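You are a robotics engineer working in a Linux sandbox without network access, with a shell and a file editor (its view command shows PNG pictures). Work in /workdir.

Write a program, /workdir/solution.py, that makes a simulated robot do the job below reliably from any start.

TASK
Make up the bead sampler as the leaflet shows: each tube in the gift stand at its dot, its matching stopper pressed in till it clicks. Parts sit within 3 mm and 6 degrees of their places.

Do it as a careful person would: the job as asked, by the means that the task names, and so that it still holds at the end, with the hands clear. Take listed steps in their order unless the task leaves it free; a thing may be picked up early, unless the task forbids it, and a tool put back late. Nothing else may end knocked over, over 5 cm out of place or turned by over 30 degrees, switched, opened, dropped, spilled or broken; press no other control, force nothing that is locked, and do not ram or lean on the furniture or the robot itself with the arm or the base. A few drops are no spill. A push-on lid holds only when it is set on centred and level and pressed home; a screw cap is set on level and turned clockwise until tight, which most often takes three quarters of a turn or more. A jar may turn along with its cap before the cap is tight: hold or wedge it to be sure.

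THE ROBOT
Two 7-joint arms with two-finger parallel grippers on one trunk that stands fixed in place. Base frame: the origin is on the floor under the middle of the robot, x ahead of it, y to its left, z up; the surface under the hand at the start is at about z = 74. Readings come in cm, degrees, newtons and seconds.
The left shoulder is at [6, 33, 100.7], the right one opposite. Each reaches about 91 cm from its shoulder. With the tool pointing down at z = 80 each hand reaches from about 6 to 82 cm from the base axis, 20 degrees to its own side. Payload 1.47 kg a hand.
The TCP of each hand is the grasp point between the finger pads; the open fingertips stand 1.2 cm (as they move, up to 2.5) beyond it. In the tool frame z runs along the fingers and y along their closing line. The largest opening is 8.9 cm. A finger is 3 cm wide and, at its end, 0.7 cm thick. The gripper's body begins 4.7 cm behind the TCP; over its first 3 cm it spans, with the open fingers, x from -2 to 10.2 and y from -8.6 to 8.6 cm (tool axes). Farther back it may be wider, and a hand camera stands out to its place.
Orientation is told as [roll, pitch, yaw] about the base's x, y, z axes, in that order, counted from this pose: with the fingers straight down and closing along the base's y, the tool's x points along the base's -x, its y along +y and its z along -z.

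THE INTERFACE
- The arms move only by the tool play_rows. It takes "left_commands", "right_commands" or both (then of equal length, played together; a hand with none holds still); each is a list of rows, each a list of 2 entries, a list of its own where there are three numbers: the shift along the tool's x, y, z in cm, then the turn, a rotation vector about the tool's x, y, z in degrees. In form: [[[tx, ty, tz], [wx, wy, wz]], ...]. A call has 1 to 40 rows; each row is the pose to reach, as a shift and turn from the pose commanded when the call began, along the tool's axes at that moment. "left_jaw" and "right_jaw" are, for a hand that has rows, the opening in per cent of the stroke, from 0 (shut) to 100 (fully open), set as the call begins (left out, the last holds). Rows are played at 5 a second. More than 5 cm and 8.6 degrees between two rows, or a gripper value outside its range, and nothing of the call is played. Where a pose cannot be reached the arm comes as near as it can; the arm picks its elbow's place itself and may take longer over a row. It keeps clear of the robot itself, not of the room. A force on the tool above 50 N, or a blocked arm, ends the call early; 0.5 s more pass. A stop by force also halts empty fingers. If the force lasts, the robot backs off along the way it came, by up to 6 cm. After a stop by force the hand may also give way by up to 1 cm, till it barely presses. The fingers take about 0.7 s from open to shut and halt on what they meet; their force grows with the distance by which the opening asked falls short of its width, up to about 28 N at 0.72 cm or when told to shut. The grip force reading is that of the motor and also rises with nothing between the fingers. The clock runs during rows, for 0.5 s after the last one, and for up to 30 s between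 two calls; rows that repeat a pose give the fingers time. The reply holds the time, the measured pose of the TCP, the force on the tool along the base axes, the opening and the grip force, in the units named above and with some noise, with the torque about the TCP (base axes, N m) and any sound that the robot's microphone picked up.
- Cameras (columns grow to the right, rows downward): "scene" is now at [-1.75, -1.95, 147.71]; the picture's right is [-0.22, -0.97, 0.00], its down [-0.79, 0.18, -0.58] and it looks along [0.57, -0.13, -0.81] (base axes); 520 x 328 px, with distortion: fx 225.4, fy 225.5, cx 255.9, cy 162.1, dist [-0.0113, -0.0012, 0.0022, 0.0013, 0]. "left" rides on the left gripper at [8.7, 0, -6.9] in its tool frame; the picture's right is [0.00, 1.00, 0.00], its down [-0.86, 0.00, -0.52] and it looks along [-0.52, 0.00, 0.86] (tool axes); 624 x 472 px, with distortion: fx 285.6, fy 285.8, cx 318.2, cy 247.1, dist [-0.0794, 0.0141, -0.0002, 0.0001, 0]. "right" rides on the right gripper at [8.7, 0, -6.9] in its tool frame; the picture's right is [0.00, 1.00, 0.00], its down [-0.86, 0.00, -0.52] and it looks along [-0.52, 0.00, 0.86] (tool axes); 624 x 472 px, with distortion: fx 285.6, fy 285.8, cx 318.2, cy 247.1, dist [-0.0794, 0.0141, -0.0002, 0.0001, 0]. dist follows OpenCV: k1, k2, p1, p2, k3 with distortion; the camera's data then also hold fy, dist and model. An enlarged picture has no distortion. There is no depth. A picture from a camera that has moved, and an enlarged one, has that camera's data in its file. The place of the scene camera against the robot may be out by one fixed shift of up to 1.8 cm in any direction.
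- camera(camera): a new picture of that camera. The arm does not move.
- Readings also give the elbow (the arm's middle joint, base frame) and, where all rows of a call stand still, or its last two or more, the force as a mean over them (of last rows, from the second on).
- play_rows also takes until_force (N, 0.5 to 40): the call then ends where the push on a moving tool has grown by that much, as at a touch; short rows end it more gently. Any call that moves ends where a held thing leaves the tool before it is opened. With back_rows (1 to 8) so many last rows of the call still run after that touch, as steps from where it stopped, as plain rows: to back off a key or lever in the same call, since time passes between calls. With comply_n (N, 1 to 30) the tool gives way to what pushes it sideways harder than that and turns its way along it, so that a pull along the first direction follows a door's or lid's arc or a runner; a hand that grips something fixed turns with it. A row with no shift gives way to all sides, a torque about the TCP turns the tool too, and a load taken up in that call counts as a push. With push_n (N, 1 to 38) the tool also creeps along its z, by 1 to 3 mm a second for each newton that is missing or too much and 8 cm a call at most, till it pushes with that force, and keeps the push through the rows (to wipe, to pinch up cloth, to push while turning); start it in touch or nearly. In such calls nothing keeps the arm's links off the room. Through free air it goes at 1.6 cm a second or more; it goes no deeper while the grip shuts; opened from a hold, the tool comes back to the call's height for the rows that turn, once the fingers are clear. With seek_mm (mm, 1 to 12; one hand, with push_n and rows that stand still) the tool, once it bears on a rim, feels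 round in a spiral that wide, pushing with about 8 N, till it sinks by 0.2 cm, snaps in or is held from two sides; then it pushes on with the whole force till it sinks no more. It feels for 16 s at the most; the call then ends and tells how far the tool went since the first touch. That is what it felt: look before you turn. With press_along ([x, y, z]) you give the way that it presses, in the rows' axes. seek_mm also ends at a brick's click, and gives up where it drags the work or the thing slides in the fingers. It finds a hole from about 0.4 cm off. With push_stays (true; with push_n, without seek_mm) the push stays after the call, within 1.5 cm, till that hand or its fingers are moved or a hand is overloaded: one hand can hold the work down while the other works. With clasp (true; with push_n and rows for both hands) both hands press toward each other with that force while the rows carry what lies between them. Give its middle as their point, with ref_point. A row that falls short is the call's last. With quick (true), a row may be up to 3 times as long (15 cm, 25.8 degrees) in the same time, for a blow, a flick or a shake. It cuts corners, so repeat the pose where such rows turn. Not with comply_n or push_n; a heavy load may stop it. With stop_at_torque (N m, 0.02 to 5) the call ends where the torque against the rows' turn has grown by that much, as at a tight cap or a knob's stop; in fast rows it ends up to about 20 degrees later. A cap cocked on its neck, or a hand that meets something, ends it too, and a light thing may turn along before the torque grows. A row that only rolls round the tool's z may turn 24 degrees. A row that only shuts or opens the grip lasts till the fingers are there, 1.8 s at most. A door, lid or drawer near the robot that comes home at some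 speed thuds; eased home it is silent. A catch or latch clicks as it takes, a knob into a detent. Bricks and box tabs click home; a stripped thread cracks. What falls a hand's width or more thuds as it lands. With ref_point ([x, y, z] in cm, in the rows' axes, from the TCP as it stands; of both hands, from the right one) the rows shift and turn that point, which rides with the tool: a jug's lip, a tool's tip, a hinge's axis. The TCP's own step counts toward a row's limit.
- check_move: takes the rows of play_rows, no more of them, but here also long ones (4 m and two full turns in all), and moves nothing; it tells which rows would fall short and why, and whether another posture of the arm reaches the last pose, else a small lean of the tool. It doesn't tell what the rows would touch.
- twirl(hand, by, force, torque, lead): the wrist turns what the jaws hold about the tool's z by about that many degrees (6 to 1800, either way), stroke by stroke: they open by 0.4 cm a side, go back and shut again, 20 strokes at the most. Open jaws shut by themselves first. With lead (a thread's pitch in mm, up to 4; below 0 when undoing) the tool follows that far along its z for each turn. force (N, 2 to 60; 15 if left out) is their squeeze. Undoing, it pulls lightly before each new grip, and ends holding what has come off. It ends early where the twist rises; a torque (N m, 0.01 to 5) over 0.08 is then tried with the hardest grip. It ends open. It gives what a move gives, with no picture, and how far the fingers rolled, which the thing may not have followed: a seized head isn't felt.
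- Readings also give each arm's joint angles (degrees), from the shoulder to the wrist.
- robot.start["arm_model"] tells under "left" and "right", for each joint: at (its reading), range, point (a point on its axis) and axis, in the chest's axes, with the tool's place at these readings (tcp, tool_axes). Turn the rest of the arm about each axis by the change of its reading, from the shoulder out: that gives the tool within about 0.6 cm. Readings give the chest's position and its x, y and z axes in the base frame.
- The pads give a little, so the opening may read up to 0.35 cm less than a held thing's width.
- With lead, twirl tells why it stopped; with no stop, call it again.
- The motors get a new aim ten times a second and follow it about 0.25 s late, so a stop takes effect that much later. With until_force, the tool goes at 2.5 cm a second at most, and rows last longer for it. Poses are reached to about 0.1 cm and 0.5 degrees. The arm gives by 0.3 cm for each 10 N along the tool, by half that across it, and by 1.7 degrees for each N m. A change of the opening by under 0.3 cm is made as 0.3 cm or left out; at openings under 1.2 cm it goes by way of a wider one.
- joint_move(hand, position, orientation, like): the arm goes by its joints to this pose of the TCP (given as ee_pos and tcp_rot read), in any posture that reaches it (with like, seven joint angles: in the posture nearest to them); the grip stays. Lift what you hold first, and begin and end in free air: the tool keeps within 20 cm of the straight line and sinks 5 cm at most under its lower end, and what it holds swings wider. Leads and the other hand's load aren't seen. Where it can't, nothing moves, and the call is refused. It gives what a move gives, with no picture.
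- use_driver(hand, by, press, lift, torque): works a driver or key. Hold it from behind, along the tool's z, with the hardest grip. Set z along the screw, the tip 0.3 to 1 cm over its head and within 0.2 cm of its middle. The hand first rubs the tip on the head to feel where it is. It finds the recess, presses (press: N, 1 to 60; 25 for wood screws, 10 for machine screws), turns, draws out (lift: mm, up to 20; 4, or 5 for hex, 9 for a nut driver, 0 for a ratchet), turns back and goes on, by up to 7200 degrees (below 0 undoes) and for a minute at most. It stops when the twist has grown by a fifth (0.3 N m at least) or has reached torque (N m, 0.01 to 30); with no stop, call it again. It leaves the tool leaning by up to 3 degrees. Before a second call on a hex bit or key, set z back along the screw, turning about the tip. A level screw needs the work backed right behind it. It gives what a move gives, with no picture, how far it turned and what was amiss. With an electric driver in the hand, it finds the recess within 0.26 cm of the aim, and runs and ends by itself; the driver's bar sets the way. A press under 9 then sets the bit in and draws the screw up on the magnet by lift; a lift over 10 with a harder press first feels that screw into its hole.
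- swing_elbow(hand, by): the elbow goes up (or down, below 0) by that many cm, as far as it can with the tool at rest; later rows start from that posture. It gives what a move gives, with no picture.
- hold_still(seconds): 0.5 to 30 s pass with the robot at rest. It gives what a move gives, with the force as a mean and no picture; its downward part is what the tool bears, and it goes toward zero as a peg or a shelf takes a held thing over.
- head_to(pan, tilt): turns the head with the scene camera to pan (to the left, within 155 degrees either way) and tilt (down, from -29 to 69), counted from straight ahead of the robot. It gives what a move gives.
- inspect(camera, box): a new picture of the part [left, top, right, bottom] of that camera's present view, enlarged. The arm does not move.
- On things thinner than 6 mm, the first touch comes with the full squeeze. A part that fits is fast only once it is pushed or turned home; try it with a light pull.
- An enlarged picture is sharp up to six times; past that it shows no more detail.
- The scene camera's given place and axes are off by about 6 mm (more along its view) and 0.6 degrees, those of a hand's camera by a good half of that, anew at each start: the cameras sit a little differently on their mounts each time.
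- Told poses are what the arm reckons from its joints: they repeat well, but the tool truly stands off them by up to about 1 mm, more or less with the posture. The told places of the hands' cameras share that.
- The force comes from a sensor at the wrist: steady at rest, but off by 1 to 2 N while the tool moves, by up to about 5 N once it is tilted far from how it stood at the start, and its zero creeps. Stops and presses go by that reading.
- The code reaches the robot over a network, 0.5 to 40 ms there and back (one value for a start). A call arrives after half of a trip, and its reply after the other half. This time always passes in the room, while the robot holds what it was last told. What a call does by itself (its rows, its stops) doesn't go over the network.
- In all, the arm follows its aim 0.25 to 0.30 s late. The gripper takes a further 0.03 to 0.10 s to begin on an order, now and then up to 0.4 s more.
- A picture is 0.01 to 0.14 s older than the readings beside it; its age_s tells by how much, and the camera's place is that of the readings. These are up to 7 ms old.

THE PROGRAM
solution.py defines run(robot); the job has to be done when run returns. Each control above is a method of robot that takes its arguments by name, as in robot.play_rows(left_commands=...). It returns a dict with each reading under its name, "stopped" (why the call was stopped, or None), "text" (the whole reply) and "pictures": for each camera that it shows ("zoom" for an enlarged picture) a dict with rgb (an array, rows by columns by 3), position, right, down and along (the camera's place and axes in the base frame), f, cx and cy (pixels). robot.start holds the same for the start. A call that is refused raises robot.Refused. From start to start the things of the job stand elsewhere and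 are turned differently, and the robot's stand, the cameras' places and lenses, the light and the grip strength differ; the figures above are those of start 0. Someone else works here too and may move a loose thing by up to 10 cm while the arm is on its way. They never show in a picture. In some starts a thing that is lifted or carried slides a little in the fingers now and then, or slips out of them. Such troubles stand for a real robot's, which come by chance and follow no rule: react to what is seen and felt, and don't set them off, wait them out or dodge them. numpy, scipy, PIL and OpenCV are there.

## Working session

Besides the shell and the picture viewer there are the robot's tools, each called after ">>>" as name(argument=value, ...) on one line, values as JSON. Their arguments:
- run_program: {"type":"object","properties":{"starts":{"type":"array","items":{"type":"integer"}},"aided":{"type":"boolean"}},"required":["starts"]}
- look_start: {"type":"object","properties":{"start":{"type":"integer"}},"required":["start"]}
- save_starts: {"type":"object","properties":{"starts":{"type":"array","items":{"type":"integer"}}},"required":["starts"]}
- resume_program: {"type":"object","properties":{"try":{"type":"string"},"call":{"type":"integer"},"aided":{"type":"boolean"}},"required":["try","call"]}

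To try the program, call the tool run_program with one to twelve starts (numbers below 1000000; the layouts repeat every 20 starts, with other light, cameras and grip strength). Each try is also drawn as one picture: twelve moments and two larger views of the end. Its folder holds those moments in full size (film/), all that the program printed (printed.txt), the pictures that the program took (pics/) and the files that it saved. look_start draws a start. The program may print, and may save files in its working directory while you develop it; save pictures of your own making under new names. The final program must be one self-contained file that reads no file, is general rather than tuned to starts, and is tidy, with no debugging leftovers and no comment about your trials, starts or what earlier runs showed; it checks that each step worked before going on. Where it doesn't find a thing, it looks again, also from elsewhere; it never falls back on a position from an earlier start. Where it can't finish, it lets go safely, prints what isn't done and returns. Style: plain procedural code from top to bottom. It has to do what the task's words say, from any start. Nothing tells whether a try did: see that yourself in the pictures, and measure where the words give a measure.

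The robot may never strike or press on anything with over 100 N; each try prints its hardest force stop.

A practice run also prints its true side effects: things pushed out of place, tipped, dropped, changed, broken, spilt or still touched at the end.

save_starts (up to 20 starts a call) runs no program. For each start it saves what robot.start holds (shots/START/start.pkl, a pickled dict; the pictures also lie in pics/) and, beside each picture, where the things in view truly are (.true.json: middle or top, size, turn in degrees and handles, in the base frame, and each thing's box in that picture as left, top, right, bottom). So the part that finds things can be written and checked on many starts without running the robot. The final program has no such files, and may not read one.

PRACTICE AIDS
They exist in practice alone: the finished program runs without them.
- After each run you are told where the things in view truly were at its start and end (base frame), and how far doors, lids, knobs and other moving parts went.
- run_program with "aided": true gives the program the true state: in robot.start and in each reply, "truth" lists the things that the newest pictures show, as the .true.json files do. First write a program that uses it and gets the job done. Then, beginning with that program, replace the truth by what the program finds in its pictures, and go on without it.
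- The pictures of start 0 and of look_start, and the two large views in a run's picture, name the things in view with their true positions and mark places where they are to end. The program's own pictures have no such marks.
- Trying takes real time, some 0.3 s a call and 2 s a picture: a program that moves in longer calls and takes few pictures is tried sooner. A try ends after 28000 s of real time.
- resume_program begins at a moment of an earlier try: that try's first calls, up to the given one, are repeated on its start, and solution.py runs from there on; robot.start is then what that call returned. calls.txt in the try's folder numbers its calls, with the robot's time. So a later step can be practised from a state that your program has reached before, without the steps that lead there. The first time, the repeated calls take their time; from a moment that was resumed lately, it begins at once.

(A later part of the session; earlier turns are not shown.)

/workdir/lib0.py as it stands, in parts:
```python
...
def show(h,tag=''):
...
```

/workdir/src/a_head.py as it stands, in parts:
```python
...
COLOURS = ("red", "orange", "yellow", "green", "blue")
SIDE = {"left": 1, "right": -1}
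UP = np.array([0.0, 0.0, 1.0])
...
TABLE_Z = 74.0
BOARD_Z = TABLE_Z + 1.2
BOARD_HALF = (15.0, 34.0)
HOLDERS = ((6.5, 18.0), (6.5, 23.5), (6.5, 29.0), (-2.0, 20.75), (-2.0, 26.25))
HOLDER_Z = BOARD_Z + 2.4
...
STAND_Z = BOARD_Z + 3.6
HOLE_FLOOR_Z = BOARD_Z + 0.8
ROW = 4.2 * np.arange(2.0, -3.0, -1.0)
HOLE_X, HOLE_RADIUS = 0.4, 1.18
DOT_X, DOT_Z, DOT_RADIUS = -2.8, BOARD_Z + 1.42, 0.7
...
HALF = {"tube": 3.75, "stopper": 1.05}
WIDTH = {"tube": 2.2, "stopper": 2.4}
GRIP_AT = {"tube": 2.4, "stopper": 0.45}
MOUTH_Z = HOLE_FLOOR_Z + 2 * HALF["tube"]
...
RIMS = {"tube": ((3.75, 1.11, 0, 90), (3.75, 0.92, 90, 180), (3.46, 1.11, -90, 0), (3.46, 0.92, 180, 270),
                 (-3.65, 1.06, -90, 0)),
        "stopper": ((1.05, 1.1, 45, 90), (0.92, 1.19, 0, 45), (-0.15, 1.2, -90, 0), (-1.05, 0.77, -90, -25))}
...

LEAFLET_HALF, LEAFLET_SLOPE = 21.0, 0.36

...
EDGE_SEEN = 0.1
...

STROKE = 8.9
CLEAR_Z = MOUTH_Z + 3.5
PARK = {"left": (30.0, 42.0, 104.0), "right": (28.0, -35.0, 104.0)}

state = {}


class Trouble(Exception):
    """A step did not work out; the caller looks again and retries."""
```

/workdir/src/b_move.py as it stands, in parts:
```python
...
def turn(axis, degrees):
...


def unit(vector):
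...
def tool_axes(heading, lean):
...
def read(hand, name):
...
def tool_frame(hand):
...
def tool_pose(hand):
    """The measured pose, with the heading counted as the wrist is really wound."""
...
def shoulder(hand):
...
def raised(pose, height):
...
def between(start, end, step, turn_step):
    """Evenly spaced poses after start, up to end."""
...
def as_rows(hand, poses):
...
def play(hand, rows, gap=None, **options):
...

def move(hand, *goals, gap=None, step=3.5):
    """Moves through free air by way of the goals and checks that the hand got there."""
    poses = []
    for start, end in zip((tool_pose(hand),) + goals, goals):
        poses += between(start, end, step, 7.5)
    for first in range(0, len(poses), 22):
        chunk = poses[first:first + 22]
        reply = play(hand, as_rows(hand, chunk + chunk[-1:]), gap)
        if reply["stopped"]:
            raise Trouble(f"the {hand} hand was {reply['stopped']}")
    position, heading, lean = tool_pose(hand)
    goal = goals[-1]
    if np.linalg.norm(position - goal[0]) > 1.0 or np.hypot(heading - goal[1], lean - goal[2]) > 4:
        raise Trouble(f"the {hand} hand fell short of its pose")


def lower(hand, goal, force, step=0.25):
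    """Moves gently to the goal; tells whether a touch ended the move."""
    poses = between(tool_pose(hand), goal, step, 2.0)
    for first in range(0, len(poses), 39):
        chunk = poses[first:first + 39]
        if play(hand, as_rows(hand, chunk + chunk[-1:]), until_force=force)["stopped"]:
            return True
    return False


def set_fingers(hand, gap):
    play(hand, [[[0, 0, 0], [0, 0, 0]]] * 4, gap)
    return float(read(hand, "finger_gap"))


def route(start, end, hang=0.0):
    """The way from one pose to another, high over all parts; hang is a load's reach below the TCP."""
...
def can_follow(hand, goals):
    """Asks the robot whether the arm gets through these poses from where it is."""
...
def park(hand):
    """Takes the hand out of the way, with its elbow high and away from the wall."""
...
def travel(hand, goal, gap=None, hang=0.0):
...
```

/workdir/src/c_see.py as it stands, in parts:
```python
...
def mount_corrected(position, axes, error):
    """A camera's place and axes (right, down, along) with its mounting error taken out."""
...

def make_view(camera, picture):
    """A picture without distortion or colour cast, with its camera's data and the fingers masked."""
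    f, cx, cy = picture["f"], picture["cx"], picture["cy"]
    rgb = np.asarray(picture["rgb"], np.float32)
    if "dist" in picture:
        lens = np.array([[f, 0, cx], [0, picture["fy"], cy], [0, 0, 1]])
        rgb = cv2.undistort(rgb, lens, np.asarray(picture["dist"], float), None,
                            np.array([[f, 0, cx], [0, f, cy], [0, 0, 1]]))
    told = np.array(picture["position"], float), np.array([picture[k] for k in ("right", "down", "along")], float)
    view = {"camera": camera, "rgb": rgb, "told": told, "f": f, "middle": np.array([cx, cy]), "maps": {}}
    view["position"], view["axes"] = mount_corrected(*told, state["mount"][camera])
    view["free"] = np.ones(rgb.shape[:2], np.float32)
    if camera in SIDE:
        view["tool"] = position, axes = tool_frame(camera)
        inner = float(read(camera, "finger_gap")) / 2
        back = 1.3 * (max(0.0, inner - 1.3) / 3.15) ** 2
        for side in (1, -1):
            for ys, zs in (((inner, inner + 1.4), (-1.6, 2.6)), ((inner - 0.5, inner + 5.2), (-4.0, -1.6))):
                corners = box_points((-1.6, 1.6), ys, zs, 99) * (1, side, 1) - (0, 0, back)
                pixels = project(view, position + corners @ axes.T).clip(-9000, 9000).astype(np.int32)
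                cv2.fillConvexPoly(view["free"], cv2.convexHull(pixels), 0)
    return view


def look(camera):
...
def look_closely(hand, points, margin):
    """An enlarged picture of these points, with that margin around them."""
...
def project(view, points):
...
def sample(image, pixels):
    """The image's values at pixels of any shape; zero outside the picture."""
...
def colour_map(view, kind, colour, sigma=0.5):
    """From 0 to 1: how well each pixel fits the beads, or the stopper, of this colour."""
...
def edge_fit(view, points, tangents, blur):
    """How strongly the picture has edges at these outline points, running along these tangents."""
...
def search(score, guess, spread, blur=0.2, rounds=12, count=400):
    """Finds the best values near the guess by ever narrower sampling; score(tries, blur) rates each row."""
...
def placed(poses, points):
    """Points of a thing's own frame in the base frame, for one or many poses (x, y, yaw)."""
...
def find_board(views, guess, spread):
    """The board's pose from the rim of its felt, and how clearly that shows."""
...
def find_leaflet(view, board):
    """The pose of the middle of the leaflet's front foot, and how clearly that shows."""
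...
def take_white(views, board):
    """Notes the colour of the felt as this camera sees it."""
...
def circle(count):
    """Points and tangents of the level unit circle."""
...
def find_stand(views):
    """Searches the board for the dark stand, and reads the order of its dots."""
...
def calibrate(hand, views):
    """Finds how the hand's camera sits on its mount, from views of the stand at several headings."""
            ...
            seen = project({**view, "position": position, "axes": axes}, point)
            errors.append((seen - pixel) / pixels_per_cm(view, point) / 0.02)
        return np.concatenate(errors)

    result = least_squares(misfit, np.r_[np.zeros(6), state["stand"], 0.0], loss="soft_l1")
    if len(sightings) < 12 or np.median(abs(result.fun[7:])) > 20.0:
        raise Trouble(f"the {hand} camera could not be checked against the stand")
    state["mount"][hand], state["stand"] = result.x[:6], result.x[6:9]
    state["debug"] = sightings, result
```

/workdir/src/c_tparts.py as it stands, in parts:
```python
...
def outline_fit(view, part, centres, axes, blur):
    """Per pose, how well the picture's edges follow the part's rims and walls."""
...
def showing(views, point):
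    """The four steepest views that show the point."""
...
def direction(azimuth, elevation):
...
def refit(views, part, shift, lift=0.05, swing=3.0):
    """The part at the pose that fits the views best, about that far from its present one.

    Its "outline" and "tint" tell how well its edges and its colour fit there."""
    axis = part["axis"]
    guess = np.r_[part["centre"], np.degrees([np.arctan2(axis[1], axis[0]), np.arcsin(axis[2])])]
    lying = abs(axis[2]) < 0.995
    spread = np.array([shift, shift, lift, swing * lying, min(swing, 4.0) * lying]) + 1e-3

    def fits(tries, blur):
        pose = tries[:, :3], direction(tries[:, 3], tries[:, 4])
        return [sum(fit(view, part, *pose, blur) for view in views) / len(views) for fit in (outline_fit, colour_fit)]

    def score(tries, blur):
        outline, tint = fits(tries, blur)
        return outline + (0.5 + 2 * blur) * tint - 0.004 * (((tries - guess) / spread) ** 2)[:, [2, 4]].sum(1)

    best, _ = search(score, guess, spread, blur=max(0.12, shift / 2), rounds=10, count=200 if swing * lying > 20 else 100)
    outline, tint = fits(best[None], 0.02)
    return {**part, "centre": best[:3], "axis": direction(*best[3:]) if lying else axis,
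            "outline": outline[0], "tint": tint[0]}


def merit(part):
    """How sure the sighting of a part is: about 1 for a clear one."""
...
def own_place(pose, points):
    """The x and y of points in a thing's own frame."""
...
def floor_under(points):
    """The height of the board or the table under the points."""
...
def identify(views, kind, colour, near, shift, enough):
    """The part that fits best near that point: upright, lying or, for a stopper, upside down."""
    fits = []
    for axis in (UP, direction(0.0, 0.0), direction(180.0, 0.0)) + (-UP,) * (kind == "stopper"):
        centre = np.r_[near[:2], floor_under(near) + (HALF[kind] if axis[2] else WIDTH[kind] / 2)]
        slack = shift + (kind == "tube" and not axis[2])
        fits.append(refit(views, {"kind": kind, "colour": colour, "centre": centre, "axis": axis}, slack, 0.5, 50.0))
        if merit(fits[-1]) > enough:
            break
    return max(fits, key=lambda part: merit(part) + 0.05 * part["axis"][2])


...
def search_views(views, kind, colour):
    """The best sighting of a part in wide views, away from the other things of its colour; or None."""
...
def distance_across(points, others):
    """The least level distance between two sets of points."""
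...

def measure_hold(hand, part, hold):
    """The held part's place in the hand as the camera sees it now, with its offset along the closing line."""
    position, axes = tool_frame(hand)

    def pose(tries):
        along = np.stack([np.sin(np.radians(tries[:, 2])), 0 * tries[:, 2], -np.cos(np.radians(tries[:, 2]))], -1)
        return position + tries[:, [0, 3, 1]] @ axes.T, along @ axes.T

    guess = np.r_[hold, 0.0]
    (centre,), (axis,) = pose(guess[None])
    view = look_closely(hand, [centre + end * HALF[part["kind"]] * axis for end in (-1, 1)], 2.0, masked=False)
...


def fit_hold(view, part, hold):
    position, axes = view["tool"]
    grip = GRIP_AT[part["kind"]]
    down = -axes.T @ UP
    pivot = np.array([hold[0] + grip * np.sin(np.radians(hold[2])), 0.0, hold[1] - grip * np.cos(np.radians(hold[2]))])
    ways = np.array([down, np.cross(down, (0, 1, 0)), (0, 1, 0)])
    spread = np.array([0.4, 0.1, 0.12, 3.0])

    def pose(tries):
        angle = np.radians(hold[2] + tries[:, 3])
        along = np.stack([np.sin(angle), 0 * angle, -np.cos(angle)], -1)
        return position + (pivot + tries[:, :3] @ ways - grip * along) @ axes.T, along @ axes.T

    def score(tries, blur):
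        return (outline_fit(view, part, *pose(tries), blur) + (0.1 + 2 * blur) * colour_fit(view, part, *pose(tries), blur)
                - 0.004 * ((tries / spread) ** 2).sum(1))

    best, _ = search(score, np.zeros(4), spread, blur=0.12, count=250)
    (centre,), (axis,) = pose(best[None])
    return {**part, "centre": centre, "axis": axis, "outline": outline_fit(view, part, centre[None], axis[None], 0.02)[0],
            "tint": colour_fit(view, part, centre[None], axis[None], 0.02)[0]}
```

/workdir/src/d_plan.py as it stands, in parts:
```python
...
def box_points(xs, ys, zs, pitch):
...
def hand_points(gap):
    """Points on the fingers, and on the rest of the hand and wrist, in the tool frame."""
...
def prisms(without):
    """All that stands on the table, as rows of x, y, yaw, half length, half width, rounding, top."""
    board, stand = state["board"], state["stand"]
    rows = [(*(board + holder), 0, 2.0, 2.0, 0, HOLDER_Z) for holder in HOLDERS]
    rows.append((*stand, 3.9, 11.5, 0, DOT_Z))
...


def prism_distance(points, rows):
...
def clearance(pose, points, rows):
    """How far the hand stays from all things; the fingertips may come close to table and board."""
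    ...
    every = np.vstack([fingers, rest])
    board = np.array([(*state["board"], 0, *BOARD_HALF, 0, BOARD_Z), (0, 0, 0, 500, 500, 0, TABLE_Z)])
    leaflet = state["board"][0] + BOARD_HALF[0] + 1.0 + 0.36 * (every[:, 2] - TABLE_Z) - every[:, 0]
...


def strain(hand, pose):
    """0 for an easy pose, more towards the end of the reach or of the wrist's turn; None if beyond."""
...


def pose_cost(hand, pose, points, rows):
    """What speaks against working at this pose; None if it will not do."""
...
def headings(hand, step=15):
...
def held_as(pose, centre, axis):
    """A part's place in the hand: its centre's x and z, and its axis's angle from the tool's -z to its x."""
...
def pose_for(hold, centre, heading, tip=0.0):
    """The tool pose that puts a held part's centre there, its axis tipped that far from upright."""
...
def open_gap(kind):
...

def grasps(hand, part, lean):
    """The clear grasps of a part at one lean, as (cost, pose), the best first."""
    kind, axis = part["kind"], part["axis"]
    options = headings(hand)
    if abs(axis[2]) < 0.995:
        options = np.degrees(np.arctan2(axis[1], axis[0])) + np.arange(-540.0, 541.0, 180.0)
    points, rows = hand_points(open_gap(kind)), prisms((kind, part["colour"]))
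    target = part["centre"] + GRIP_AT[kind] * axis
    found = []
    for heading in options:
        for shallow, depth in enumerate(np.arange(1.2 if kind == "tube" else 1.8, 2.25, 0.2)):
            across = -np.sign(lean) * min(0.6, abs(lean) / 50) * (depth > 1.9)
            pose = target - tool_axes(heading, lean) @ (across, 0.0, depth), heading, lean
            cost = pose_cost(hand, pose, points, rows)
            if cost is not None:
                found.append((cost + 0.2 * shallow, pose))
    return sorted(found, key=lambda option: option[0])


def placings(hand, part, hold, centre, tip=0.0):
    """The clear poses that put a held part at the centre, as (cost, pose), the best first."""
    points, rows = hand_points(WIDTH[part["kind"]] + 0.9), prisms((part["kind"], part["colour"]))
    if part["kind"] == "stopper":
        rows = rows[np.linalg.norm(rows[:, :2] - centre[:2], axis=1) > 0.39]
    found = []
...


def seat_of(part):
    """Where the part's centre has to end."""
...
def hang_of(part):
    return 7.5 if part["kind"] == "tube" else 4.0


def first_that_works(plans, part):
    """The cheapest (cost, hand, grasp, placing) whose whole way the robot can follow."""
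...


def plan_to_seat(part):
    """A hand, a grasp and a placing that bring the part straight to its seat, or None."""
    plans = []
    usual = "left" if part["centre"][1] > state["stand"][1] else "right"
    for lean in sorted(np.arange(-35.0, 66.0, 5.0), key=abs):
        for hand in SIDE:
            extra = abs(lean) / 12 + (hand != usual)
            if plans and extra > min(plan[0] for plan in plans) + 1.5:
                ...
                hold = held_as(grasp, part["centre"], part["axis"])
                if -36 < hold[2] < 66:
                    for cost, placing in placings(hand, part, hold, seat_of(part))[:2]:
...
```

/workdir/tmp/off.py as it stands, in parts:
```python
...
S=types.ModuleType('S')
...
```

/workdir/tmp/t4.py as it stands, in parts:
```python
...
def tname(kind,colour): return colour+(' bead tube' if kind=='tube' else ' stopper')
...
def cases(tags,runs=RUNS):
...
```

```bash
cd /workdir && grep -h -o "heard.\{0,60\}" runs/00[67]*/printed.txt | head -5
python3 - <<'E'
s=open('src/d_plan.py').read()
s=s.replace('rows = [(*(board + holder), 0, 2.0, 2.0, 0, HOLDER_Z) for holder in HOLDERS]','rows = [(*placed(board, (*holder, 0))[:2], board[2], 2.0, 2.0, 0, HOLDER_Z) for holder in HOLDERS]')
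a=s.index('    board = np.array([(*state["board"]'); b=s.index('def strain')
s=s[:a]+'''    floors = np.array([(*state["board"], *BOARD_HALF, 0, BOARD_Z), (0, 0, 0, 500, 500, 0, TABLE_Z)])
    own, height = own_place(state["leaflet"], every), every[:, 2] - TABLE_Z
    leaflet = np.max([LEAFLET_SLOPE * height - own[:, 0], abs(own[:, 1]) - LEAFLET_HALF, height - LEAFLET_HEIGHT], 0)
    aside = WORK_HALF_WIDTH - abs(every[:, 1] - state["board"][1])
    return min(prism_distance(every, rows), 6 * prism_distance(fingers, floors),
               prism_distance(rest, floors) - 0.3, leaflet.min() - 1.0, aside.min())


'''+s[b:]
a=s.index('def grasps'); b=s.index('def placings')
s=s[:a]+'''def grasps(hand, part, lean):
    """The clear grasps of a part at one lean, as (cost, pose), the best first."""
    kind, axis = part["kind"], part["axis"]
    options = headings(hand)
    if abs(axis[2]) < 0.995:
        options = np.degrees(np.arctan2(axis[1], axis[0])) + np.arange(-540.0, 541.0, 180.0)
    points, rows = hand_points(open_gap(kind)), prisms((kind, part["colour"]))
    target = part["centre"] + GRIP_AT[kind] * axis
    found = []
    for heading in options:
        for across, depth, extra in PAD_SPOTS[kind]:
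            pose = target - tool_axes(heading, lean) @ (across, 0.0, depth), heading, lean
            if strain(hand, pose) is None:
                break
            cost = pose_cost(hand, pose, points, rows)
            if cost is not None:
                found.append((cost + extra + abs(SIDE[hand] * heading - 80) / 600, pose))
                if cost < 0.3:
                    break
    return sorted(found, key=lambda option: option[0])


'''+s[b:]
s+='''

def free_places(hand):
    """Spots on the board with room all round, those in front of the stand on this hand's side first."""
    grid = placed(state["board"], box_points((-10.5, 10.5), (-29, 29), (BOARD_Z, BOARD_Z), 3.0)[::2])
    rows, handy = prisms(None), placed(state["board"], (-6.0, SIDE[hand] * 15.0, BOARD_Z))
    room = np.array([min(6.0, prism_distance(spot[None], rows)) for spot in grid])
    order = np.argsort(np.linalg.norm(grid - handy, axis=1) - 6 * room)
    return [grid[k] for k in order if room[k] > 3.0][:8]


def resting(part, spot, tip):
    """The centre of a part that touches the spot, its axis tipped that far from upright."""
    cos, sin = np.cos(np.radians(tip)), abs(np.sin(np.radians(tip)))
    return spot + UP * max(radius * sin - height * cos for height, radius, *_ in RIMS[part["kind"]])


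def set_downs(hand, part, hold, tips):
    """Clear poses that set a held part down on the board at one of these tips, as (cost, pose), the best first."""
    found = []
    for spot in free_places(hand):
        for tip in tips:
            tip += 360 * round((hold[2] - tip) / 360)
            for drop in (0.0, 0.25, 0.5) if LEANS[0] - 4 < hold[2] - tip < LEANS[-1] + 4 else ():
                options = placings(hand, part, hold, resting(part, spot, tip) + drop * UP, tip)
                found += [(cost + 3 * drop + abs(pose[2]) / 40, pose) for cost, pose in options[:2]]
                if options:
                    break
        if len(found) >= 4:
            break
    return sorted(found, key=lambda option: option[0])


def plan_to_turn(part):
    """A hand, a grasp and a placing that leave the part handier: stood up, or laid down if it is upside down."""
    tips = (TOPPLING, -TOPPLING) if part["axis"][2] < -0.7 else (0.0,)
    plans = []
    for hand in sorted(SIDE, key=lambda hand: hand != nearer_hand(part["centre"])):
        for lean in LEANS:
            for grasp_cost, grasp in grasps(hand, part, lean)[:1]:
                hold = held_as(grasp, part["centre"], part["axis"])
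                plans += [(grasp_cost + cost + abs(lean) / 40, hand, grasp, placing)
                          for cost, placing in set_downs(hand, part, hold, tips)[:2]]
        plan = first_that_works(plans, part)
        if plan:
            return plan
    raise Trouble("no hand has a clear way to it")
'''
s=s.replace('''    usual = "left" if part["centre"][1] > state["stand"][1] else "right"
    for lean in sorted(np.arange(-35.0, 66.0, 5.0), key=abs):''','''    for lean in sorted(LEANS, key=abs):''').replace('(hand != usual)','(hand != nearer_hand(part["centre"]))').replace('if -36 < hold[2] < 66:','if LEANS[0] - 1 < hold[2] < LEANS[-1] + 1:')
s=s.replace('def first_that_works','''def nearer_hand(point):
    return "left" if point[1] > state["board"][1] else "right"


def first_that_works''')
s=s.replace('''    if part["kind"] == "stopper":
        rows = rows[np.linalg.norm(rows[:, :2] - centre[:2], axis=1) > 0.39]''','''    if part["kind"] == "stopper":
        rows = rows[(np.linalg.norm(rows[:, :2] - centre[:2], axis=1) > 0.6) | (rows[:, 6] < MOUTH_Z - 1)]''')
open('src/d_plan.py','w').write(s)
s=open('src/a_head.py').read()
s=s.replace('LEAFLET_HALF, LEAFLET_SLOPE = 21.0, 0.36','LEAFLET_HALF, LEAFLET_HEIGHT, LEAFLET_SLOPE = 21.0, 26.5, 0.36\nWORK_HALF_WIDTH = 56.0')
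s=s.replace('''state = {}
''','''LEANS = np.arange(-35.0, 66.0, 5.0)
TOPPLING = 108.0
# Where on the pads a part may be held (the tool's x and z), and what speaks against it.
PAD_SPOTS = {"tube": ((0, 1.2, 0), (0, 1.6, 0.4), (0, 2.0, 0.8), (0.5, 1.6, 1.0), (-0.5, 1.6, 1.0), (0.6, 2.0, 1.5),
                      (-0.6, 2.0, 1.5)),
             "stopper": ((0, 1.8, 0), (0, 2.0, 0.2), (0, 2.2, 0.5), (0.35, 2.2, 0.9), (-0.35, 2.2, 0.9),
                         (0.7, 2.2, 1.5), (-0.7, 2.2, 1.5), (0.7, 1.8, 1.5), (-0.7, 1.8, 1.5))}
# Looks over a hand's half of the board: ahead of its middle, to the hand's side, heading.
SURVEY = ((-6, 6, 20), (-8, 24, 25), (-2, 20, 80), (-4, 32, 130))
WIDER_SURVEY = ((-2, 42, 70), (-18, 36, 30), (-20, 12, 20), (6, 10, 100))
# Shifts of the aim, where a part lands on the rim of its opening.
NUDGES = ((0, 0), (0, 0), (0.15, 0), (-0.15, 0), (0, 0.15), (0, -0.15), (0.3, 0), (-0.3, 0))

state = {}
''')
open('src/a_head.py','w').write(s)

s=open('src/c_see.py').read()
s=s.replace('''def make_view(camera, picture):
    """A picture without distortion or colour cast, with its camera's data and the fingers masked."""''','''def make_view(camera, picture):
    """A picture without distortion, with its camera's data and a mask that leaves out the fingers."""''')
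s=s.replace('''    state["debug"] = sightings, result
''','').replace('> 20.0:','> 2.0:')
open('src/c_see.py','w').write(s)

s=open('src/c_tparts.py').read()
s=s[:s.index('def measure_hold')]+'''def fit_hold(view, part, hold):
    """The part as it is seen between the fingers, where it may have slid down or swung about the closing line."""
    view = {**view, "free": np.ones_like(view["free"]), "maps": {}}
    position, axes = view["tool"]
    grip, down = GRIP_AT[part["kind"]], -axes.T @ UP
    pivot = np.array([hold[0], 0.0, hold[1]]) + grip * held_axis(hold[2])
    ways, spread = np.array([down, np.cross(down, (0, 1, 0)), (0, 1, 0)]), np.array([0.4, 0.1, 0.12, 3.0])

    def pose(tries):
        along = held_axis(hold[2] + tries[:, 3])
        return position + (pivot + tries[:, :3] @ ways - grip * along) @ axes.T, along @ axes.T

    def score(tries, blur):
        outline, tint = (fit(view, part, *pose(tries), blur) for fit in (outline_fit, colour_fit))
        return outline + (0.1 + 2 * blur) * tint - 0.004 * ((tries / spread) ** 2).sum(1)

    best, _ = search(score, np.zeros(4), spread, blur=0.12, count=250)
    centres, along = pose(best[None])
    return {**part, "centre": centres[0], "axis": along[0], "outline": outline_fit(view, part, centres, along, 0.02)[0]}


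def held_axis(angle):
    return np.stack([np.sin(np.radians(angle)), 0 * angle, -np.cos(np.radians(angle))], -1)


def fit_hole(view, guess):
    """The middle of the stand's hole near the guess, or None."""
    ring, tangents = circle(40)

    def fits(shifts, blur):
        return edge_fit(view, guess + HOLE_RADIUS * ring + shifts[..., None, :] @ np.eye(2, 3), tangents, blur)

    shift, _ = search(lambda shifts, blur: np.tanh(fits(shifts, blur) / 0.35).mean(-1), (0, 0), (0.25, 0.25),
                      blur=0.12, rounds=9, count=120)
    inside, outside = (np.median(sample(view["rgb"][..., 0], project(view, guess + (*shift, 0) + radius * ring)))
                       for radius in (HOLE_RADIUS - 0.2, HOLE_RADIUS + 0.2))
    if np.percentile(fits(shift, 0.02), 35) > EDGE_SEEN and inside < 0.8 * outside and np.linalg.norm(shift) < 0.8:
        return guess + (*shift, 0)
    return None
'''
s=s.replace('''    for axis in (UP, direction(0.0, 0.0), direction(180.0, 0.0)) + (-UP,) * (kind == "stopper"):
        centre = np.r_[near[:2], floor_under(near) + (HALF[kind] if axis[2] else WIDTH[kind] / 2)]
        slack = shift + (kind == "tube" and not axis[2])
        fits.append(refit(views, {"kind": kind, "colour": colour, "centre": centre, "axis": axis}, slack, 0.5, 50.0))''','''    postures = [UP, direction(0.0, 0.0), direction(180.0, 0.0)]
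    if kind == "stopper":
        postures = [UP, -UP] + [direction(azimuth, 10.0) for azimuth in (0.0, 120.0, 240.0)]
    for axis in postures:
        lying = abs(axis[2]) < 0.9
        centre = np.r_[near[:2], floor_under(near) + (WIDTH[kind] / 2 if lying else HALF[kind])]
        part = {"kind": kind, "colour": colour, "centre": centre, "axis": axis}
        fits.append(refit(views, part, shift + (lying and kind == "tube"), 0.6, 50.0))''')
s=s.replace('min(swing, 4.0) * lying','min(swing, 30 / HALF[part["kind"]] / 3) * lying').replace('30 / HALF[part["kind"]] / 3','12 / HALF[part["kind"]]')
open('src/c_tparts.py','w').write(s)

s=open('src/b_move.py').read()
a=s.index('def move('); b=s.index('def lower(')
s=s[:a]+'''def move(hand, *goals, gap=None, step=3.5):
    """Moves through free air by way of the goals and checks that the hand got there."""
    for way in (goals, goals[-1:]):
        poses = []
        for start, end in zip((tool_pose(hand),) + way, way):
            poses += between(start, end, step, 7.5)
        for first in range(0, len(poses), 22):
            chunk = poses[first:first + 22]
            reply = play(hand, as_rows(hand, chunk + chunk[-1:]), gap)
            if reply["stopped"]:
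                raise Trouble(f"the {hand} hand stopped: {reply['stopped']}")
        position, heading, lean = tool_pose(hand)
        miss = np.linalg.norm(position - goals[-1][0])
        if miss < 0.6 and np.hypot(heading - goals[-1][1], lean - goals[-1][2]) < 3:
            return
        if miss > 3:
            break
    raise Trouble(f"the {hand} hand fell short of its pose")


'''+s[b:]
s=s.replace('''        if play(hand, as_rows(hand, chunk + chunk[-1:]), until_force=force)["stopped"]:
            return True''','''        if play(hand, as_rows(hand, chunk + chunk[-1:]), until_force=force)["stopped"]:
            return True''')
s=s.replace('''        raise Trouble(f"the {hand} hand was {reply['stopped']}")''','''        raise Trouble(f"the {hand} hand stopped: {reply['stopped']}")''')
s=s.replace('''def set_fingers(hand, gap):
    play(hand, [[[0, 0, 0], [0, 0, 0]]] * 4, gap)''','''def set_fingers(hand, gap):
    play(hand, STILL * 4, gap)''')
open('src/b_move.py','w').write(s)
s=open('src/a_head.py').read()
s=s.replace('STROKE = 8.9\n','STROKE = 8.9\nSTILL = [[[0, 0, 0], [0, 0, 0]]]\n')
open('src/a_head.py','w').write(s)
E
cat > src/e_work.py <<'E'


# ---------------------------------------------------------------- finding things

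def viewpoint(hand, target, height, heading, aside=0.0):
    """A clear pose, at about that heading, from which the hand's camera sees the target."""
    points, rows = hand_points(STROKE), prisms(None)
    inward = np.r_[unit((shoulder(hand) - target)[:2]), 0.3]
    for back in range(0, 40, 2):
        for lean in (0.0, 10.0, 20.0, 30.0):
            for turned in sorted(headings(hand), key=lambda option: abs(option - heading))[:9]:
                position = np.r_[target[:2], height] + back * inward + turn("z", turned) @ (-2.0, aside, 0.0)
                effort = strain(hand, (position, turned, lean))
                if effort is not None and effort < 0.8 and clearance((position, turned, lean), points, rows) > 1.0:
                    return position, turned, lean
    raise Trouble(f"the {hand} hand has no place to look from")


def look_over(hand, looks):
    """Wide views from high over the hand's half of the table."""
    views = []
    for ahead, aside, heading in looks:
        target = placed(state["board"], (ahead, SIDE[hand] * aside, 0))
        travel(hand, viewpoint(hand, target, 101.0, SIDE[hand] * heading), gap=STROKE)
        views.append(look(hand))
    return views


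def find_workplace():
    """Finds the board and the leaflet with the head's camera."""
    for pan, tilt in ((None, None), (0, 55), (-20, 55), (20, 55), (0, 45)):
        if pan is not None:
            call("head_to", pan=pan, tilt=tilt)
        view = look("scene")
        board, clearness = find_board([view], (55.0, 0.0, 0.0), (9.0, 9.0, 6.0))
        if clearness > 0.25:
            state["board"] = state["stand"] = board
            state["leaflet"], _ = find_leaflet(view, board)
            return
    raise Trouble("the board is not to be seen")


def survey(hand):
    """Looks over the hand's half of the board and round the stand, and checks its camera on the way."""
    views = look_over(hand, SURVEY)
    take_white(views, state["board"])
    find_stand(views)
    position = np.r_[state["stand"][:2], 94.0]
    for _ in range(25):
        effort = strain(hand, (position, SIDE[hand] * 90.0, 0.0))
        if effort is None or effort > 0.5:
            position[:2] += unit((shoulder(hand) - position)[:2])
    for heading in (170.0, 90.0, 10.0):
        travel(hand, (position, SIDE[hand] * heading, 0.0))
        views.append(look(hand))
    calibrate(hand, views[-3:])
    for view in views:
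        view["position"], view["axes"] = mount_corrected(*view["told"], state["mount"][hand])
    return views


def find_everything():
    """Finds the board, the stand and the parts; it looks again where that fails."""
    for last in (False, False, True):
        try:
            for hand in SIDE:
                park(hand)
            find_workplace()
            views = survey("left") + survey("right")
            break
        except Trouble as trouble:
            if last:
                raise
            print(f"Looking again: {trouble}.")
    state["board"], _ = find_board(views, state["board"], (1.5, 1.5, 1.0))
    for kind in ("stopper", "tube"):
        for colour in COLOURS:
            note(kind, colour, search_views(views, kind, colour))


def note(kind, colour, part):
    """Keeps where a part is, or that this is not known."""
    state["parts"].pop((kind, colour), None)
    if part:
        state["parts"][kind, colour] = part


def at_seat(kind, colour):
    part = {"kind": kind, "colour": colour, "axis": UP}
    return {**part, "centre": seat_of(part)}


def look_at_stand(hand):
    """Finds the stand anew, and the parts in it with it; gives the views."""
    views = []
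    for looks in (((-4, 0, 15), (-4, 7, 45)), ((-8, -10, 20), (-8, 16, 30)), ((2, 0, 15), (-14, 0, 15))):
        for ahead, aside, heading in looks:
            target = state["stand"] + (ahead, SIDE[hand] * aside, 0)
            travel(hand, viewpoint(hand, target, 99.0, SIDE[hand] * heading), hang=hang_of(state["held"]))
            views.append(look(hand))
        try:
            find_stand(views[-4:])
        except Trouble:
            continue
        for key in state["done"]:
            note(*key, at_seat(*key))
        return views
    raise Trouble("the gift stand is not to be seen")


def look_into(part):
    """Takes two close views of a part's last known place; gives the part as it is seen there, or None."""
    hand, centre = nearer_hand(part["centre"]), part["centre"]
    views = []
    for aside in (6.0, -6.0):
        travel(hand, viewpoint(hand, centre, 91.0, SIDE[hand] * 60.0, aside), gap=STROKE)
        views.append(look_closely(hand, centre, HALF[part["kind"]] + 2.2))
    seen = refit(views, part, 0.4, 0.3, 8.0)
    if merit(seen) < 0.95 and not is_at_seat(seen):
        seen = max(seen, identify(views, part["kind"], part["colour"], centre, 0.8, 9.0), key=merit)
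    seen = refit(views, seen, 0.08, 0.08, 3.0)
    return seen if merit(seen) > 0.6 else None


def is_at_seat(part):
    return np.linalg.norm(part["centre"] - seat_of(part)) < 0.7 and part["axis"][2] > 0.95


def wide_views(around):
    """Ever wider searches: round that point, then over the board, then over the table."""
    if around is not None:
        hand = nearer_hand(around)
        views = []
        for aside, heading in ((7.0, 30.0), (-7.0, 30.0), (0.0, 120.0)):
            travel(hand, viewpoint(hand, around, 100.0, SIDE[hand] * heading, aside), gap=STROKE)
            views.append(look(hand))
        yield views
    for looks in (SURVEY, WIDER_SURVEY):
        for hand in sorted(SIDE, key=lambda hand: hand != state["busy"]):
            yield look_over(hand, looks)


def locate(kind, colour):
    """The part as two close views show it; if it is not where it was, it is searched for."""
    last = state["parts"].get((kind, colour))
    part = last and look_into(last)
    state["false"] = []
    if not part:
        note(kind, colour, None)
        for views in wide_views(last and last["centre"]):
            for _ in range(3):
                guess = search_views(views, kind, colour)
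                part = guess and look_into(guess)
                if part or not guess:
                    break
                state["false"].append(guess["centre"])
            if part:
                break
    note(kind, colour, part)
    return part


# ---------------------------------------------------------------- handling the parts

def ends_of(part):
    return [part["centre"] + end * HALF[part["kind"]] * part["axis"] for end in (-1, 1)]


def holds(hand, part):
    return -0.6 < read(hand, "finger_gap") - WIDTH[part["kind"]] < 0.4


def in_hand(hand):
    """The held part where it is expected to be now."""
    position, axes = tool_frame(hand)
    hold = state["held"]["hold"]
    return {**state["held"], "centre": position + axes @ (hold[0], 0.0, hold[1]), "axis": axes @ held_axis(hold[2])}


def pick_up(hand, part, grasp):
    """Takes the part, checking from above and between the fingers that it is still there."""
    kind = part["kind"]
    travel(hand, raised(grasp, 6.0), gap=open_gap(kind) + 1.0)
    seen = refit([look_closely(hand, ends_of(part), 2.4)], part, 0.2, 0.02, 1.0)
    shift = seen["centre"] - part["centre"]
    if merit(seen) < 0.5 or np.linalg.norm(shift) > 0.6:
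        raise Trouble("it is no longer where it was")
    grasp = grasp[0] + shift, grasp[1], grasp[2]
    move(hand, raised(grasp, 5.0), gap=open_gap(kind))
    if lower(hand, grasp, 3.0, 0.5) and read(hand, "ee_pos")[2] > grasp[0][2] + 0.3:
        raise Trouble("the hand touched something on its way down")
    hold = held_as(tool_pose(hand), seen["centre"], seen["axis"])
    between_fingers = fit_hold(look_closely(hand, ends_of(seen), 2.0), part, hold)
    if between_fingers["outline"] < 0.5 or distance_across(between_fingers["centre"], [seen["centre"]]) > 0.6:
        raise Trouble("it is not between the fingers")
    set_fingers(hand, 0.0)
    if not holds(hand, part):
        raise Trouble("the fingers missed it")
    state["held"] = {**part, "hold": hold}


def check_hold(hand, view):
    """The held part as the view shows it; its place in the hand is noted."""
    seen = fit_hold(view, state["held"], state["held"]["hold"])
    if not holds(hand, seen) or seen["outline"] < 0.5:
        raise Trouble("it is not in the fingers as it was")
    state["held"]["hold"] = held_as(tool_pose(hand), seen["centre"], seen["axis"])
    return seen


def pose_to_aim_from(hand, placing, opening):
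    """A pose over the placing from which the camera sees the opening past the held part."""
    part, hold = state["held"], state["held"]["hold"]
    centre = opening.copy()
    centre[2] = MOUTH_Z + HALF[part["kind"]] + (1.6 if part["kind"] == "tube" else 3.1)
    towards_camera = -direction(placing[1], 0.0)
    for extra in (0.0, 10.0, 20.0):
        position, heading, lean = pose_for(hold, centre, placing[1], -extra)
        axes = tool_axes(heading, lean)
        eye = position + axes @ state["lens"][hand][0]
        ends = centre + np.outer((-1, 1), HALF[part["kind"]] * axes @ held_axis(hold[2]))
        shadows = eye + (ends - eye) * (opening[2] - eye[2]) / (ends[:, 2:] - eye[2])
        shift = max(0.0, 3.2 + ((shadows - opening) @ towards_camera).max())
        pose = position - 0.9 * shift * towards_camera, heading, lean
        if strain(hand, pose) is not None:
            return pose
    raise Trouble("the hand cannot reach a place to aim from")


def see_opening(view, part, stand_is_fresh):
    """Where the part's centre has to go, as the view shows its hole or its tube; or None."""
    seat = seat_of(part)
    if part["kind"] == "stopper":
        tube = refit([view], at_seat("tube", part["colour"]), 0.25, 0.01)
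        found = tube["centre"] if tube["outline"] > 0.45 and (stand_is_fresh or tube["tint"] > 0.08) else None
    else:
        dot = placed(state["stand"], (DOT_X, ROW[state["order"].index(part["colour"])], DOT_Z))
        tint = sample(colour_map(view, "stopper", part["colour"]), project(view, dot + 0.3 * circle(8)[0])).mean()
        found = fit_hole(view, np.r_[seat[:2], STAND_Z]) if stand_is_fresh or tint > 0.3 else None
    if found is None or distance_across(found, [seat]) > 0.9:
        return None
    return np.r_[found[:2], seat[2]]


def take_aim(hand, placing):
    """The pose that seats the held part, from one picture that shows both the part and its opening."""
    part = state["held"]
    for stand_is_fresh in (False, True):
        if stand_is_fresh:
            look_at_stand(hand)
            options = placings(hand, part, part["hold"], seat_of(part))
            placing = next((pose for _, pose in options[:6] if can_follow(hand, [raised(pose, 9.0), pose])), placing)
        opening = np.r_[seat_of(part)[:2], STAND_Z if part["kind"] == "tube" else MOUTH_Z]
        travel(hand, pose_to_aim_from(hand, placing, opening), hang=hang_of(part))
        view = look_closely(hand, ends_of(in_hand(hand)) + list(opening + 2.5 * circle(4)[0]), 1.6)
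        seen = check_hold(hand, view)
        seat = see_opening(view, part, stand_is_fresh)
        if seat is not None:
            position, heading, lean = pose_for(part["hold"], seat, placing[1])
            closing = tool_axes(heading, lean)[:, 1]
            return position - closing * ((seen["centre"] - view["tool"][0]) @ view["tool"][1][:, 1]), heading, lean
    raise Trouble("its opening is not to be seen")


def feed_in(hand, placing):
    """Lowers the held part into its opening; where it lands on the rim, the hand aims again."""
    depth = STAND_Z - HOLE_FLOOR_Z if state["held"]["kind"] == "tube" else 0.9
    for nudge in NUDGES:
        placing = take_aim(hand, placing)
        goal = placing[0] + turn("z", placing[1]) @ (*nudge, 0.0), placing[1], placing[2]
        move(hand, raised(goal, read(hand, "ee_pos")[2] - goal[0][2]), raised(goal, depth + 1.0))
        move(hand, raised(goal, depth + 0.5))
        unloaded = read(hand, "wrist_force")[2]
        touched = lower(hand, raised(goal, -0.45), 3.0)
        if not holds(hand, state["held"]):
            raise Trouble("it slipped out")
        if touched and read(hand, "ee_pos")[2] - goal[0][2] < 0.6 * depth:
            return unloaded
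        move(hand, raised(tool_pose(hand), depth + 1.5))
    raise Trouble("it does not go into its opening")


def press(hand, force, unloaded):
    """Presses straight down, then takes the load off again; tells whether the stopper clicked."""
    down = tool_frame(hand)[1].T @ -UP
    reply = play(hand, STILL * 8, push_n=float(np.clip(force + unloaded, 5, 38)), comply_n=1, press_along=down.tolist())
    for _ in range(5):
        load = read(hand, "wrist_force")[2] - unloaded
        if load > 2.5:
            play(hand, [[(-down * min(1.5, load / 16)).tolist(), [0, 0, 0]]] * 2)
    return "snap" in reply["text"]


def let_go(hand):
    """Opens the fingers a little and lifts them off the part."""
    part, state["held"] = in_hand(hand), None
    note(part["kind"], part["colour"], part)
    set_fingers(hand, WIDTH[part["kind"]] + 0.9)
    move(hand, raised(tool_pose(hand), 6.0))


def seat_part(hand, placing):
    """Puts the held part into its seat and looks whether it sits there."""
    key = state["held"]["kind"], state["held"]["colour"]
    unloaded = feed_in(hand, placing)
    clicked = key[0] == "stopper" and press(hand, 23.0, unloaded)
    let_go(hand)
    if clicked:
        state["clicked"].add(key)
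    part = at_seat(*key)
    note(*key, part)
    seen = refit([look_closely(hand, ends_of(part), 2.4)], part, 0.2, 0.05)
    if seen["outline"] < 0.5 or not is_at_seat(seen):
        raise Trouble("it is not seen in its seat")
    if clicked or key[0] == "tube":
        state["done"].add(key)


def press_with_fingertips(part):
    """Presses a stopper that sits loose in its tube with the shut fingers."""
    key, top = (part["kind"], part["colour"]), part["centre"] + HALF["stopper"] * UP
    points, rows = hand_points(0.0), prisms(key)
    options = []
    for hand in SIDE:
        for lean in (0.0, 10.0, 20.0, 30.0):
            for heading in headings(hand):
                pose = top - tool_axes(heading, lean) @ (-1.2 * (lean > 0), 0.0, 2.45), heading, lean
                cost = pose_cost(hand, pose, points, rows)
                if cost is not None:
                    options.append((cost + lean / 8 + (hand != state["busy"]) + abs(abs(heading) - 90) / 300, hand, pose, pose))
    plan = first_that_works(options, None)
    if not plan:
        raise Trouble("no hand has a clear way to press it")
    hand, pose, _ = plan
    travel(hand, raised(pose, 4.0), gap=0.0)
    move(hand, raised(pose, 1.0))
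    unloaded = read(hand, "wrist_force")[2]
    clicked = lower(hand, raised(pose, -0.8), 3.0) and press(hand, 31.0, unloaded)
    move(hand, raised(tool_pose(hand), 5.0))
    if not clicked:
        raise Trouble("it did not click")
    state["clicked"].add(key)


def set_down(hand, placing):
    """Lowers the held part till it touches, and lets go of it."""
    part = state["held"]
    tip, centre = part["hold"][2] - placing[2], placing[0] + tool_axes(*placing[1:]) @ (part["hold"][0], 0.0, part["hold"][1])
    travel(hand, raised(placing, 3.0), hang=hang_of(part))
    check_hold(hand, look_closely(hand, ends_of(in_hand(hand)), 2.0))
    placing = pose_for(part["hold"], centre, placing[1], tip)
    move(hand, raised(placing, 1.2))
    lower(hand, raised(placing, -1.0), 2.5)
    let_go(hand)


def recover():
    """After trouble: lifts the hand clear, notes a part that it lost, and sets down one that it holds."""
    hand, part = state["busy"], state["held"]
    if hand is None:
        return
    if part and not holds(hand, part):
        lost, state["held"] = in_hand(hand), None
        if distance_across(lost["centre"], [seat_of(part)]) < 2.0:
            lost = at_seat(part["kind"], part["colour"])
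        else:
            lost["centre"][2] = floor_under(lost["centre"]) + HALF[part["kind"]]
        note(part["kind"], part["colour"], lost)
    pose = tool_pose(hand)
    move(hand, raised(pose, max(0.5, CLEAR_Z + hang_of(state["held"]) - pose[0][2])))
    if state["held"]:
        for _, placing in set_downs(hand, part, part["hold"], (0.0, 90.0, -90.0, 180.0)):
            if can_follow(hand, route(tool_pose(hand), placing, hang_of(part))):
                set_down(hand, placing)
                return
        raise Trouble("there is no place to set it down")


def work_on(kind, colour):
    """Brings one part to its seat, by as many steps and attempts as that takes."""
    key = kind, colour
    for _ in range(10):
        try:
            if state["held"]:
                recover()
            part = locate(kind, colour)
            if not part:
                print(f"The {colour} {kind} is not to be found.")
                return
            if is_at_seat(part):
                if kind == "stopper" and key not in state["clicked"]:
                    press_with_fingertips(part)
                state["done"].add(key)
            else:
                state["clicked"].discard(key)
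                plan = plan_to_seat(part)
                hand, grasp, placing = plan or plan_to_turn(part)
                pick_up(hand, part, grasp)
                (seat_part if plan else set_down)(hand, placing)
            if key in state["done"]:
                return
        except Trouble as trouble:
            print(f"The {colour} {kind}: {trouble}.")
            attempt(recover)


def attempt(step, *arguments):
    """Runs a step whose failure must not end the job."""
    try:
        step(*arguments)
    except Trouble as trouble:
        print(f"Trouble: {trouble}.")


def check_work():
    """Looks at the stand; a stopper that is not seen on its tube counts as not done, and so does that tube."""
    views = look_at_stand(state["busy"] or "right")
    for colour in COLOURS:
        key = "stopper", colour
        if key in state["done"]:
            part = at_seat(*key)
            seen = refit(showing(views, part["centre"]) or views, part, 0.2, 0.1)
            if merit(seen) < 0.5 or not is_at_seat(seen):
                print(f"The {colour} stopper is not seen in its place.")
                state["done"].discard(key)


def run(robot):
    state.update(robot=robot, reading=robot.start, busy=None, held=None, parts={}, false=[], done=set(), clicked=set(),
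                 white={}, lens={}, mount={camera: np.zeros(6) for camera in ("scene", *SIDE)})
    for hand in SIDE:
        position, axes = tool_frame(hand)
        picture = robot.start["pictures"][hand]
        state["lens"][hand] = (axes.T @ (picture["position"] - position),
                               np.array([picture[name] for name in ("right", "down", "along")]) @ axes)
    try:
        find_everything()
        for _ in range(2):
            for colour in reversed(state["order"]):
                if ("tube", colour) not in state["done"]:
                    work_on("tube", colour)
            for colour in state["order"]:
                if ("tube", colour) in state["done"] and ("stopper", colour) not in state["done"]:
                    work_on("stopper", colour)
            check_work()
            if len(state["done"]) == 2 * len(COLOURS):
                break
    except Trouble as trouble:
        print(f"Giving up: {trouble}.")
    if state["held"]:
        attempt(recover)
    if state["busy"]:
        attempt(park, state["busy"])
    missing = [f"{colour} {kind}" for kind in HALF for colour in COLOURS if (kind, colour) not in state["done"]]
    print("Not done: " + ", ".join(missing) + "." if missing else "The bead sampler is made up.")
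E
sed -i 's/    return 7.5 if part\["kind"\] == "tube" else 4.0/    return 0.0 if not part else 7.5 if part["kind"] == "tube" else 4.0/' src/d_plan.py
cat > src/z_dev.py <<'E'


# ---- DEV
import time as _t, pickle as _p, traceback as _tb
np.set_printoptions(precision=2, suppress=True, linewidth=200)
_N=[0]; _LOG=[]
def _d(x):
    if isinstance(x,dict) and 'kind' in x: return f"{x['colour']} {x['kind']} {x['centre']} ax{x['axis']} o{x.get('outline',0):.2f} t{x.get('tint',0):.2f} m{merit(x) if 'tint' in x else 0:.2f}"
    if isinstance(x,tuple): return '('+', '.join(_d(y) for y in x)+')'
    if isinstance(x,float): return '%.2f'%x
    return str(x)
_call=call
def call(name,**a):
    r=_call(name,**a); _N[0]+=1
    if r.get('stopped') and 'until_force' not in a: print('      #%d stop'%_N[0],name,r['stopped'])
    if 'heard' in r.get('text','') : print('      #%d'%_N[0],r['text'][r['text'].index('heard'):][:60].replace('\n',' '))
    return r
_mv=make_view
def make_view(camera,picture):
    v=_mv(camera,picture); v['n']=_N[0]
    _LOG.append(dict(n=_N[0],hand=camera,frame=v.get('tool'),gap=float(read(camera,'finger_gap')) if camera in SIDE else 0,by=[f.name for f in _tb.extract_stack()[-5:-1]],
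        state={k:_p.loads(_p.dumps(state[k])) for k in state if k not in('robot','reading')}))
    return v
def _wrap(name,show):
    f=globals()[name]
    def g(*a,**k):
        t=_t.process_time(); r=f(*a,**k); s=show(r,*a)
        if s is not None: print('  #%d %.0fs %s'%(_N[0],state['reading']['time'],name),s,'[%.1f]'%(_t.process_time()-t))
        return r
    globals()[name]=g
import sys as _s
_wrap('find_workplace',lambda r:(state['board'],state['leaflet']))
_wrap('find_stand',lambda r,v:(state['stand'],''.join(c[0] for c in state['order'])))
_wrap('calibrate',lambda r,h,v:(state['mount'][h],state['stand']))
_wrap('search_views',lambda r,*a:_d(r))
_wrap('look_into',lambda r,*a:_d(r))
_wrap('refit',lambda r,*a:_s._getframe(2).f_code.co_name+' '+_d(r) if _s._getframe(2).f_code.co_name in('pick_up','see_opening','seat_part','check_work') else None)
_wrap('fit_hold',lambda r,v,p,h:f"{h} -> {held_as(tool_pose(v['camera']),r['centre'],r['axis'])} y{(r['centre']-v['tool'][0])@v['tool'][1][:,1]:.2f} o{r['outline']:.2f}")
_wrap('see_opening',lambda r,v,p,f:_d(None if r is None else r-seat_of(p)))
_wrap('plan_to_seat',lambda r,p:_d(r))
_wrap('plan_to_turn',lambda r,p:_d(r))
_wrap('lower',lambda r,h,g,*a:f"{r} {read(h,'ee_pos')-g[0]} F{read(h,'wrist_force')}")
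_wrap('press',lambda r,h,*a:f"{r} {read(h,'ee_pos')} F{read(h,'wrist_force')}")
_run=run
def run(robot):
    try: _run(robot)
    except Exception: print(_tb.format_exc()); raise
    finally: _p.dump(_LOG,open('log.pkl','wb'))
    print('cpu %.0f'%_t.process_time()); print(' '*3000)
E
cat > build.sh <<'E'
cd /workdir; if [ "$1" = final ]; then cat src/[a-e]_*.py > solution.py; else cat src/[a-e]_*.py src/z_dev.py $@ > solution.py; fi; python3 -c "import ast;ast.parse(open('solution.py').read())"; python3 -m pyflakes solution.py 2>/dev/null
E
sh build.sh; wc -l solution.py; cd tmp; python3 - <<'E'
from t4 import *
o=[];h=[]
for r,k,c,ls in cases(['grip','hover','placed'],RUNS[::2]):
    for l in ls:
        if l['gap']<1.5: continue
        v=view(l); t=l['known'][tname(k,c)]; T=np.array(t['centre'])+(0,0,0.04); p,A=v['tool']; q=A.T@(T-p); u=A.T@UP; h0=np.array([q[0],q[2],np.degrees(np.arctan2(u[0],-u[2]))])
        P=dict(kind=k,colour=c,centre=T,axis=UP)
        if l['tag'][0]=='g': R=S.fit_hold(v,P,h0); o.append(('g',k,R['outline'],S.distance_across(R['centre'],[T])))
        else: R=S.refit([v],P,0.2,0.02); o.append((l['tag'][0],k,S.merit(R) if l['tag'][0]=='h' else R['outline'],S.distance_across(R['centre'],[T])))
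for a in 'ghp':
    for k in S.HALF:
        x=np.array([i[2:] for i in o if i[:2]==(a,k)]); print(a,k,np.sort(x[:,0])[:6],np.median(x[:,0]),x[:,1].max())
E
```

```text
heard: snap']
1491 solution.py
g tube [0.59 0.6  0.63 0.73 0.74 0.74] 0.8014875177033188 0.5180552933802485
g stopper [0.73 0.77 0.77 0.77 0.79 0.79] 0.8083751804826957 0.17252138599191247
h tube [0.87 0.91 0.94 0.98 1.   1.  ] 1.204957632894835 0.319588892700851
h stopper [0.86 0.96 0.96 0.97 0.97 1.  ] 1.0608630410478244 0.19800772240350067
p tube [0.69 0.73 0.74 0.74 0.75 0.75] 0.7721292070025543 0.4593619472556455
p stopper [0.8  0.8  0.81 0.82 0.83 0.84] 0.8575618731519845 0.31575198542505295
```

```bash
cd /workdir && python3 - <<'E'
s=open('src/e_work.py').read()
s=s.replace('''distance_across(between_fingers["centre"], [seen["centre"]]) > 0.6''','''distance_across(grip_point(between_fingers), [grip_point(seen)]) > 0.6''')
open('src/e_work.py','w').write(s)
s=open('src/d_plan.py').read()
s=s.replace('''    target = part["centre"] + GRIP_AT[kind] * axis
''','').replace('pose = target - tool_axes(heading, lean) @ (across','pose = grip_point(part) - tool_axes(heading, lean) @ (across')
s=s.replace('def grasps(','''def grip_point(part):
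    return part["centre"] + GRIP_AT[part["kind"]] * part["axis"]


def grasps(''')
open('src/d_plan.py','w').write(s)
E
sh build.sh; wc -l src/*
```

```text
   78 src/a_head.py
  111 src/aided.py
  159 src/b_move.py
  307 src/c_see.py
  217 src/c_tparts.py
  229 src/d_plan.py
  455 src/e_work.py
   49 src/z_dev.py
 1605 total
```

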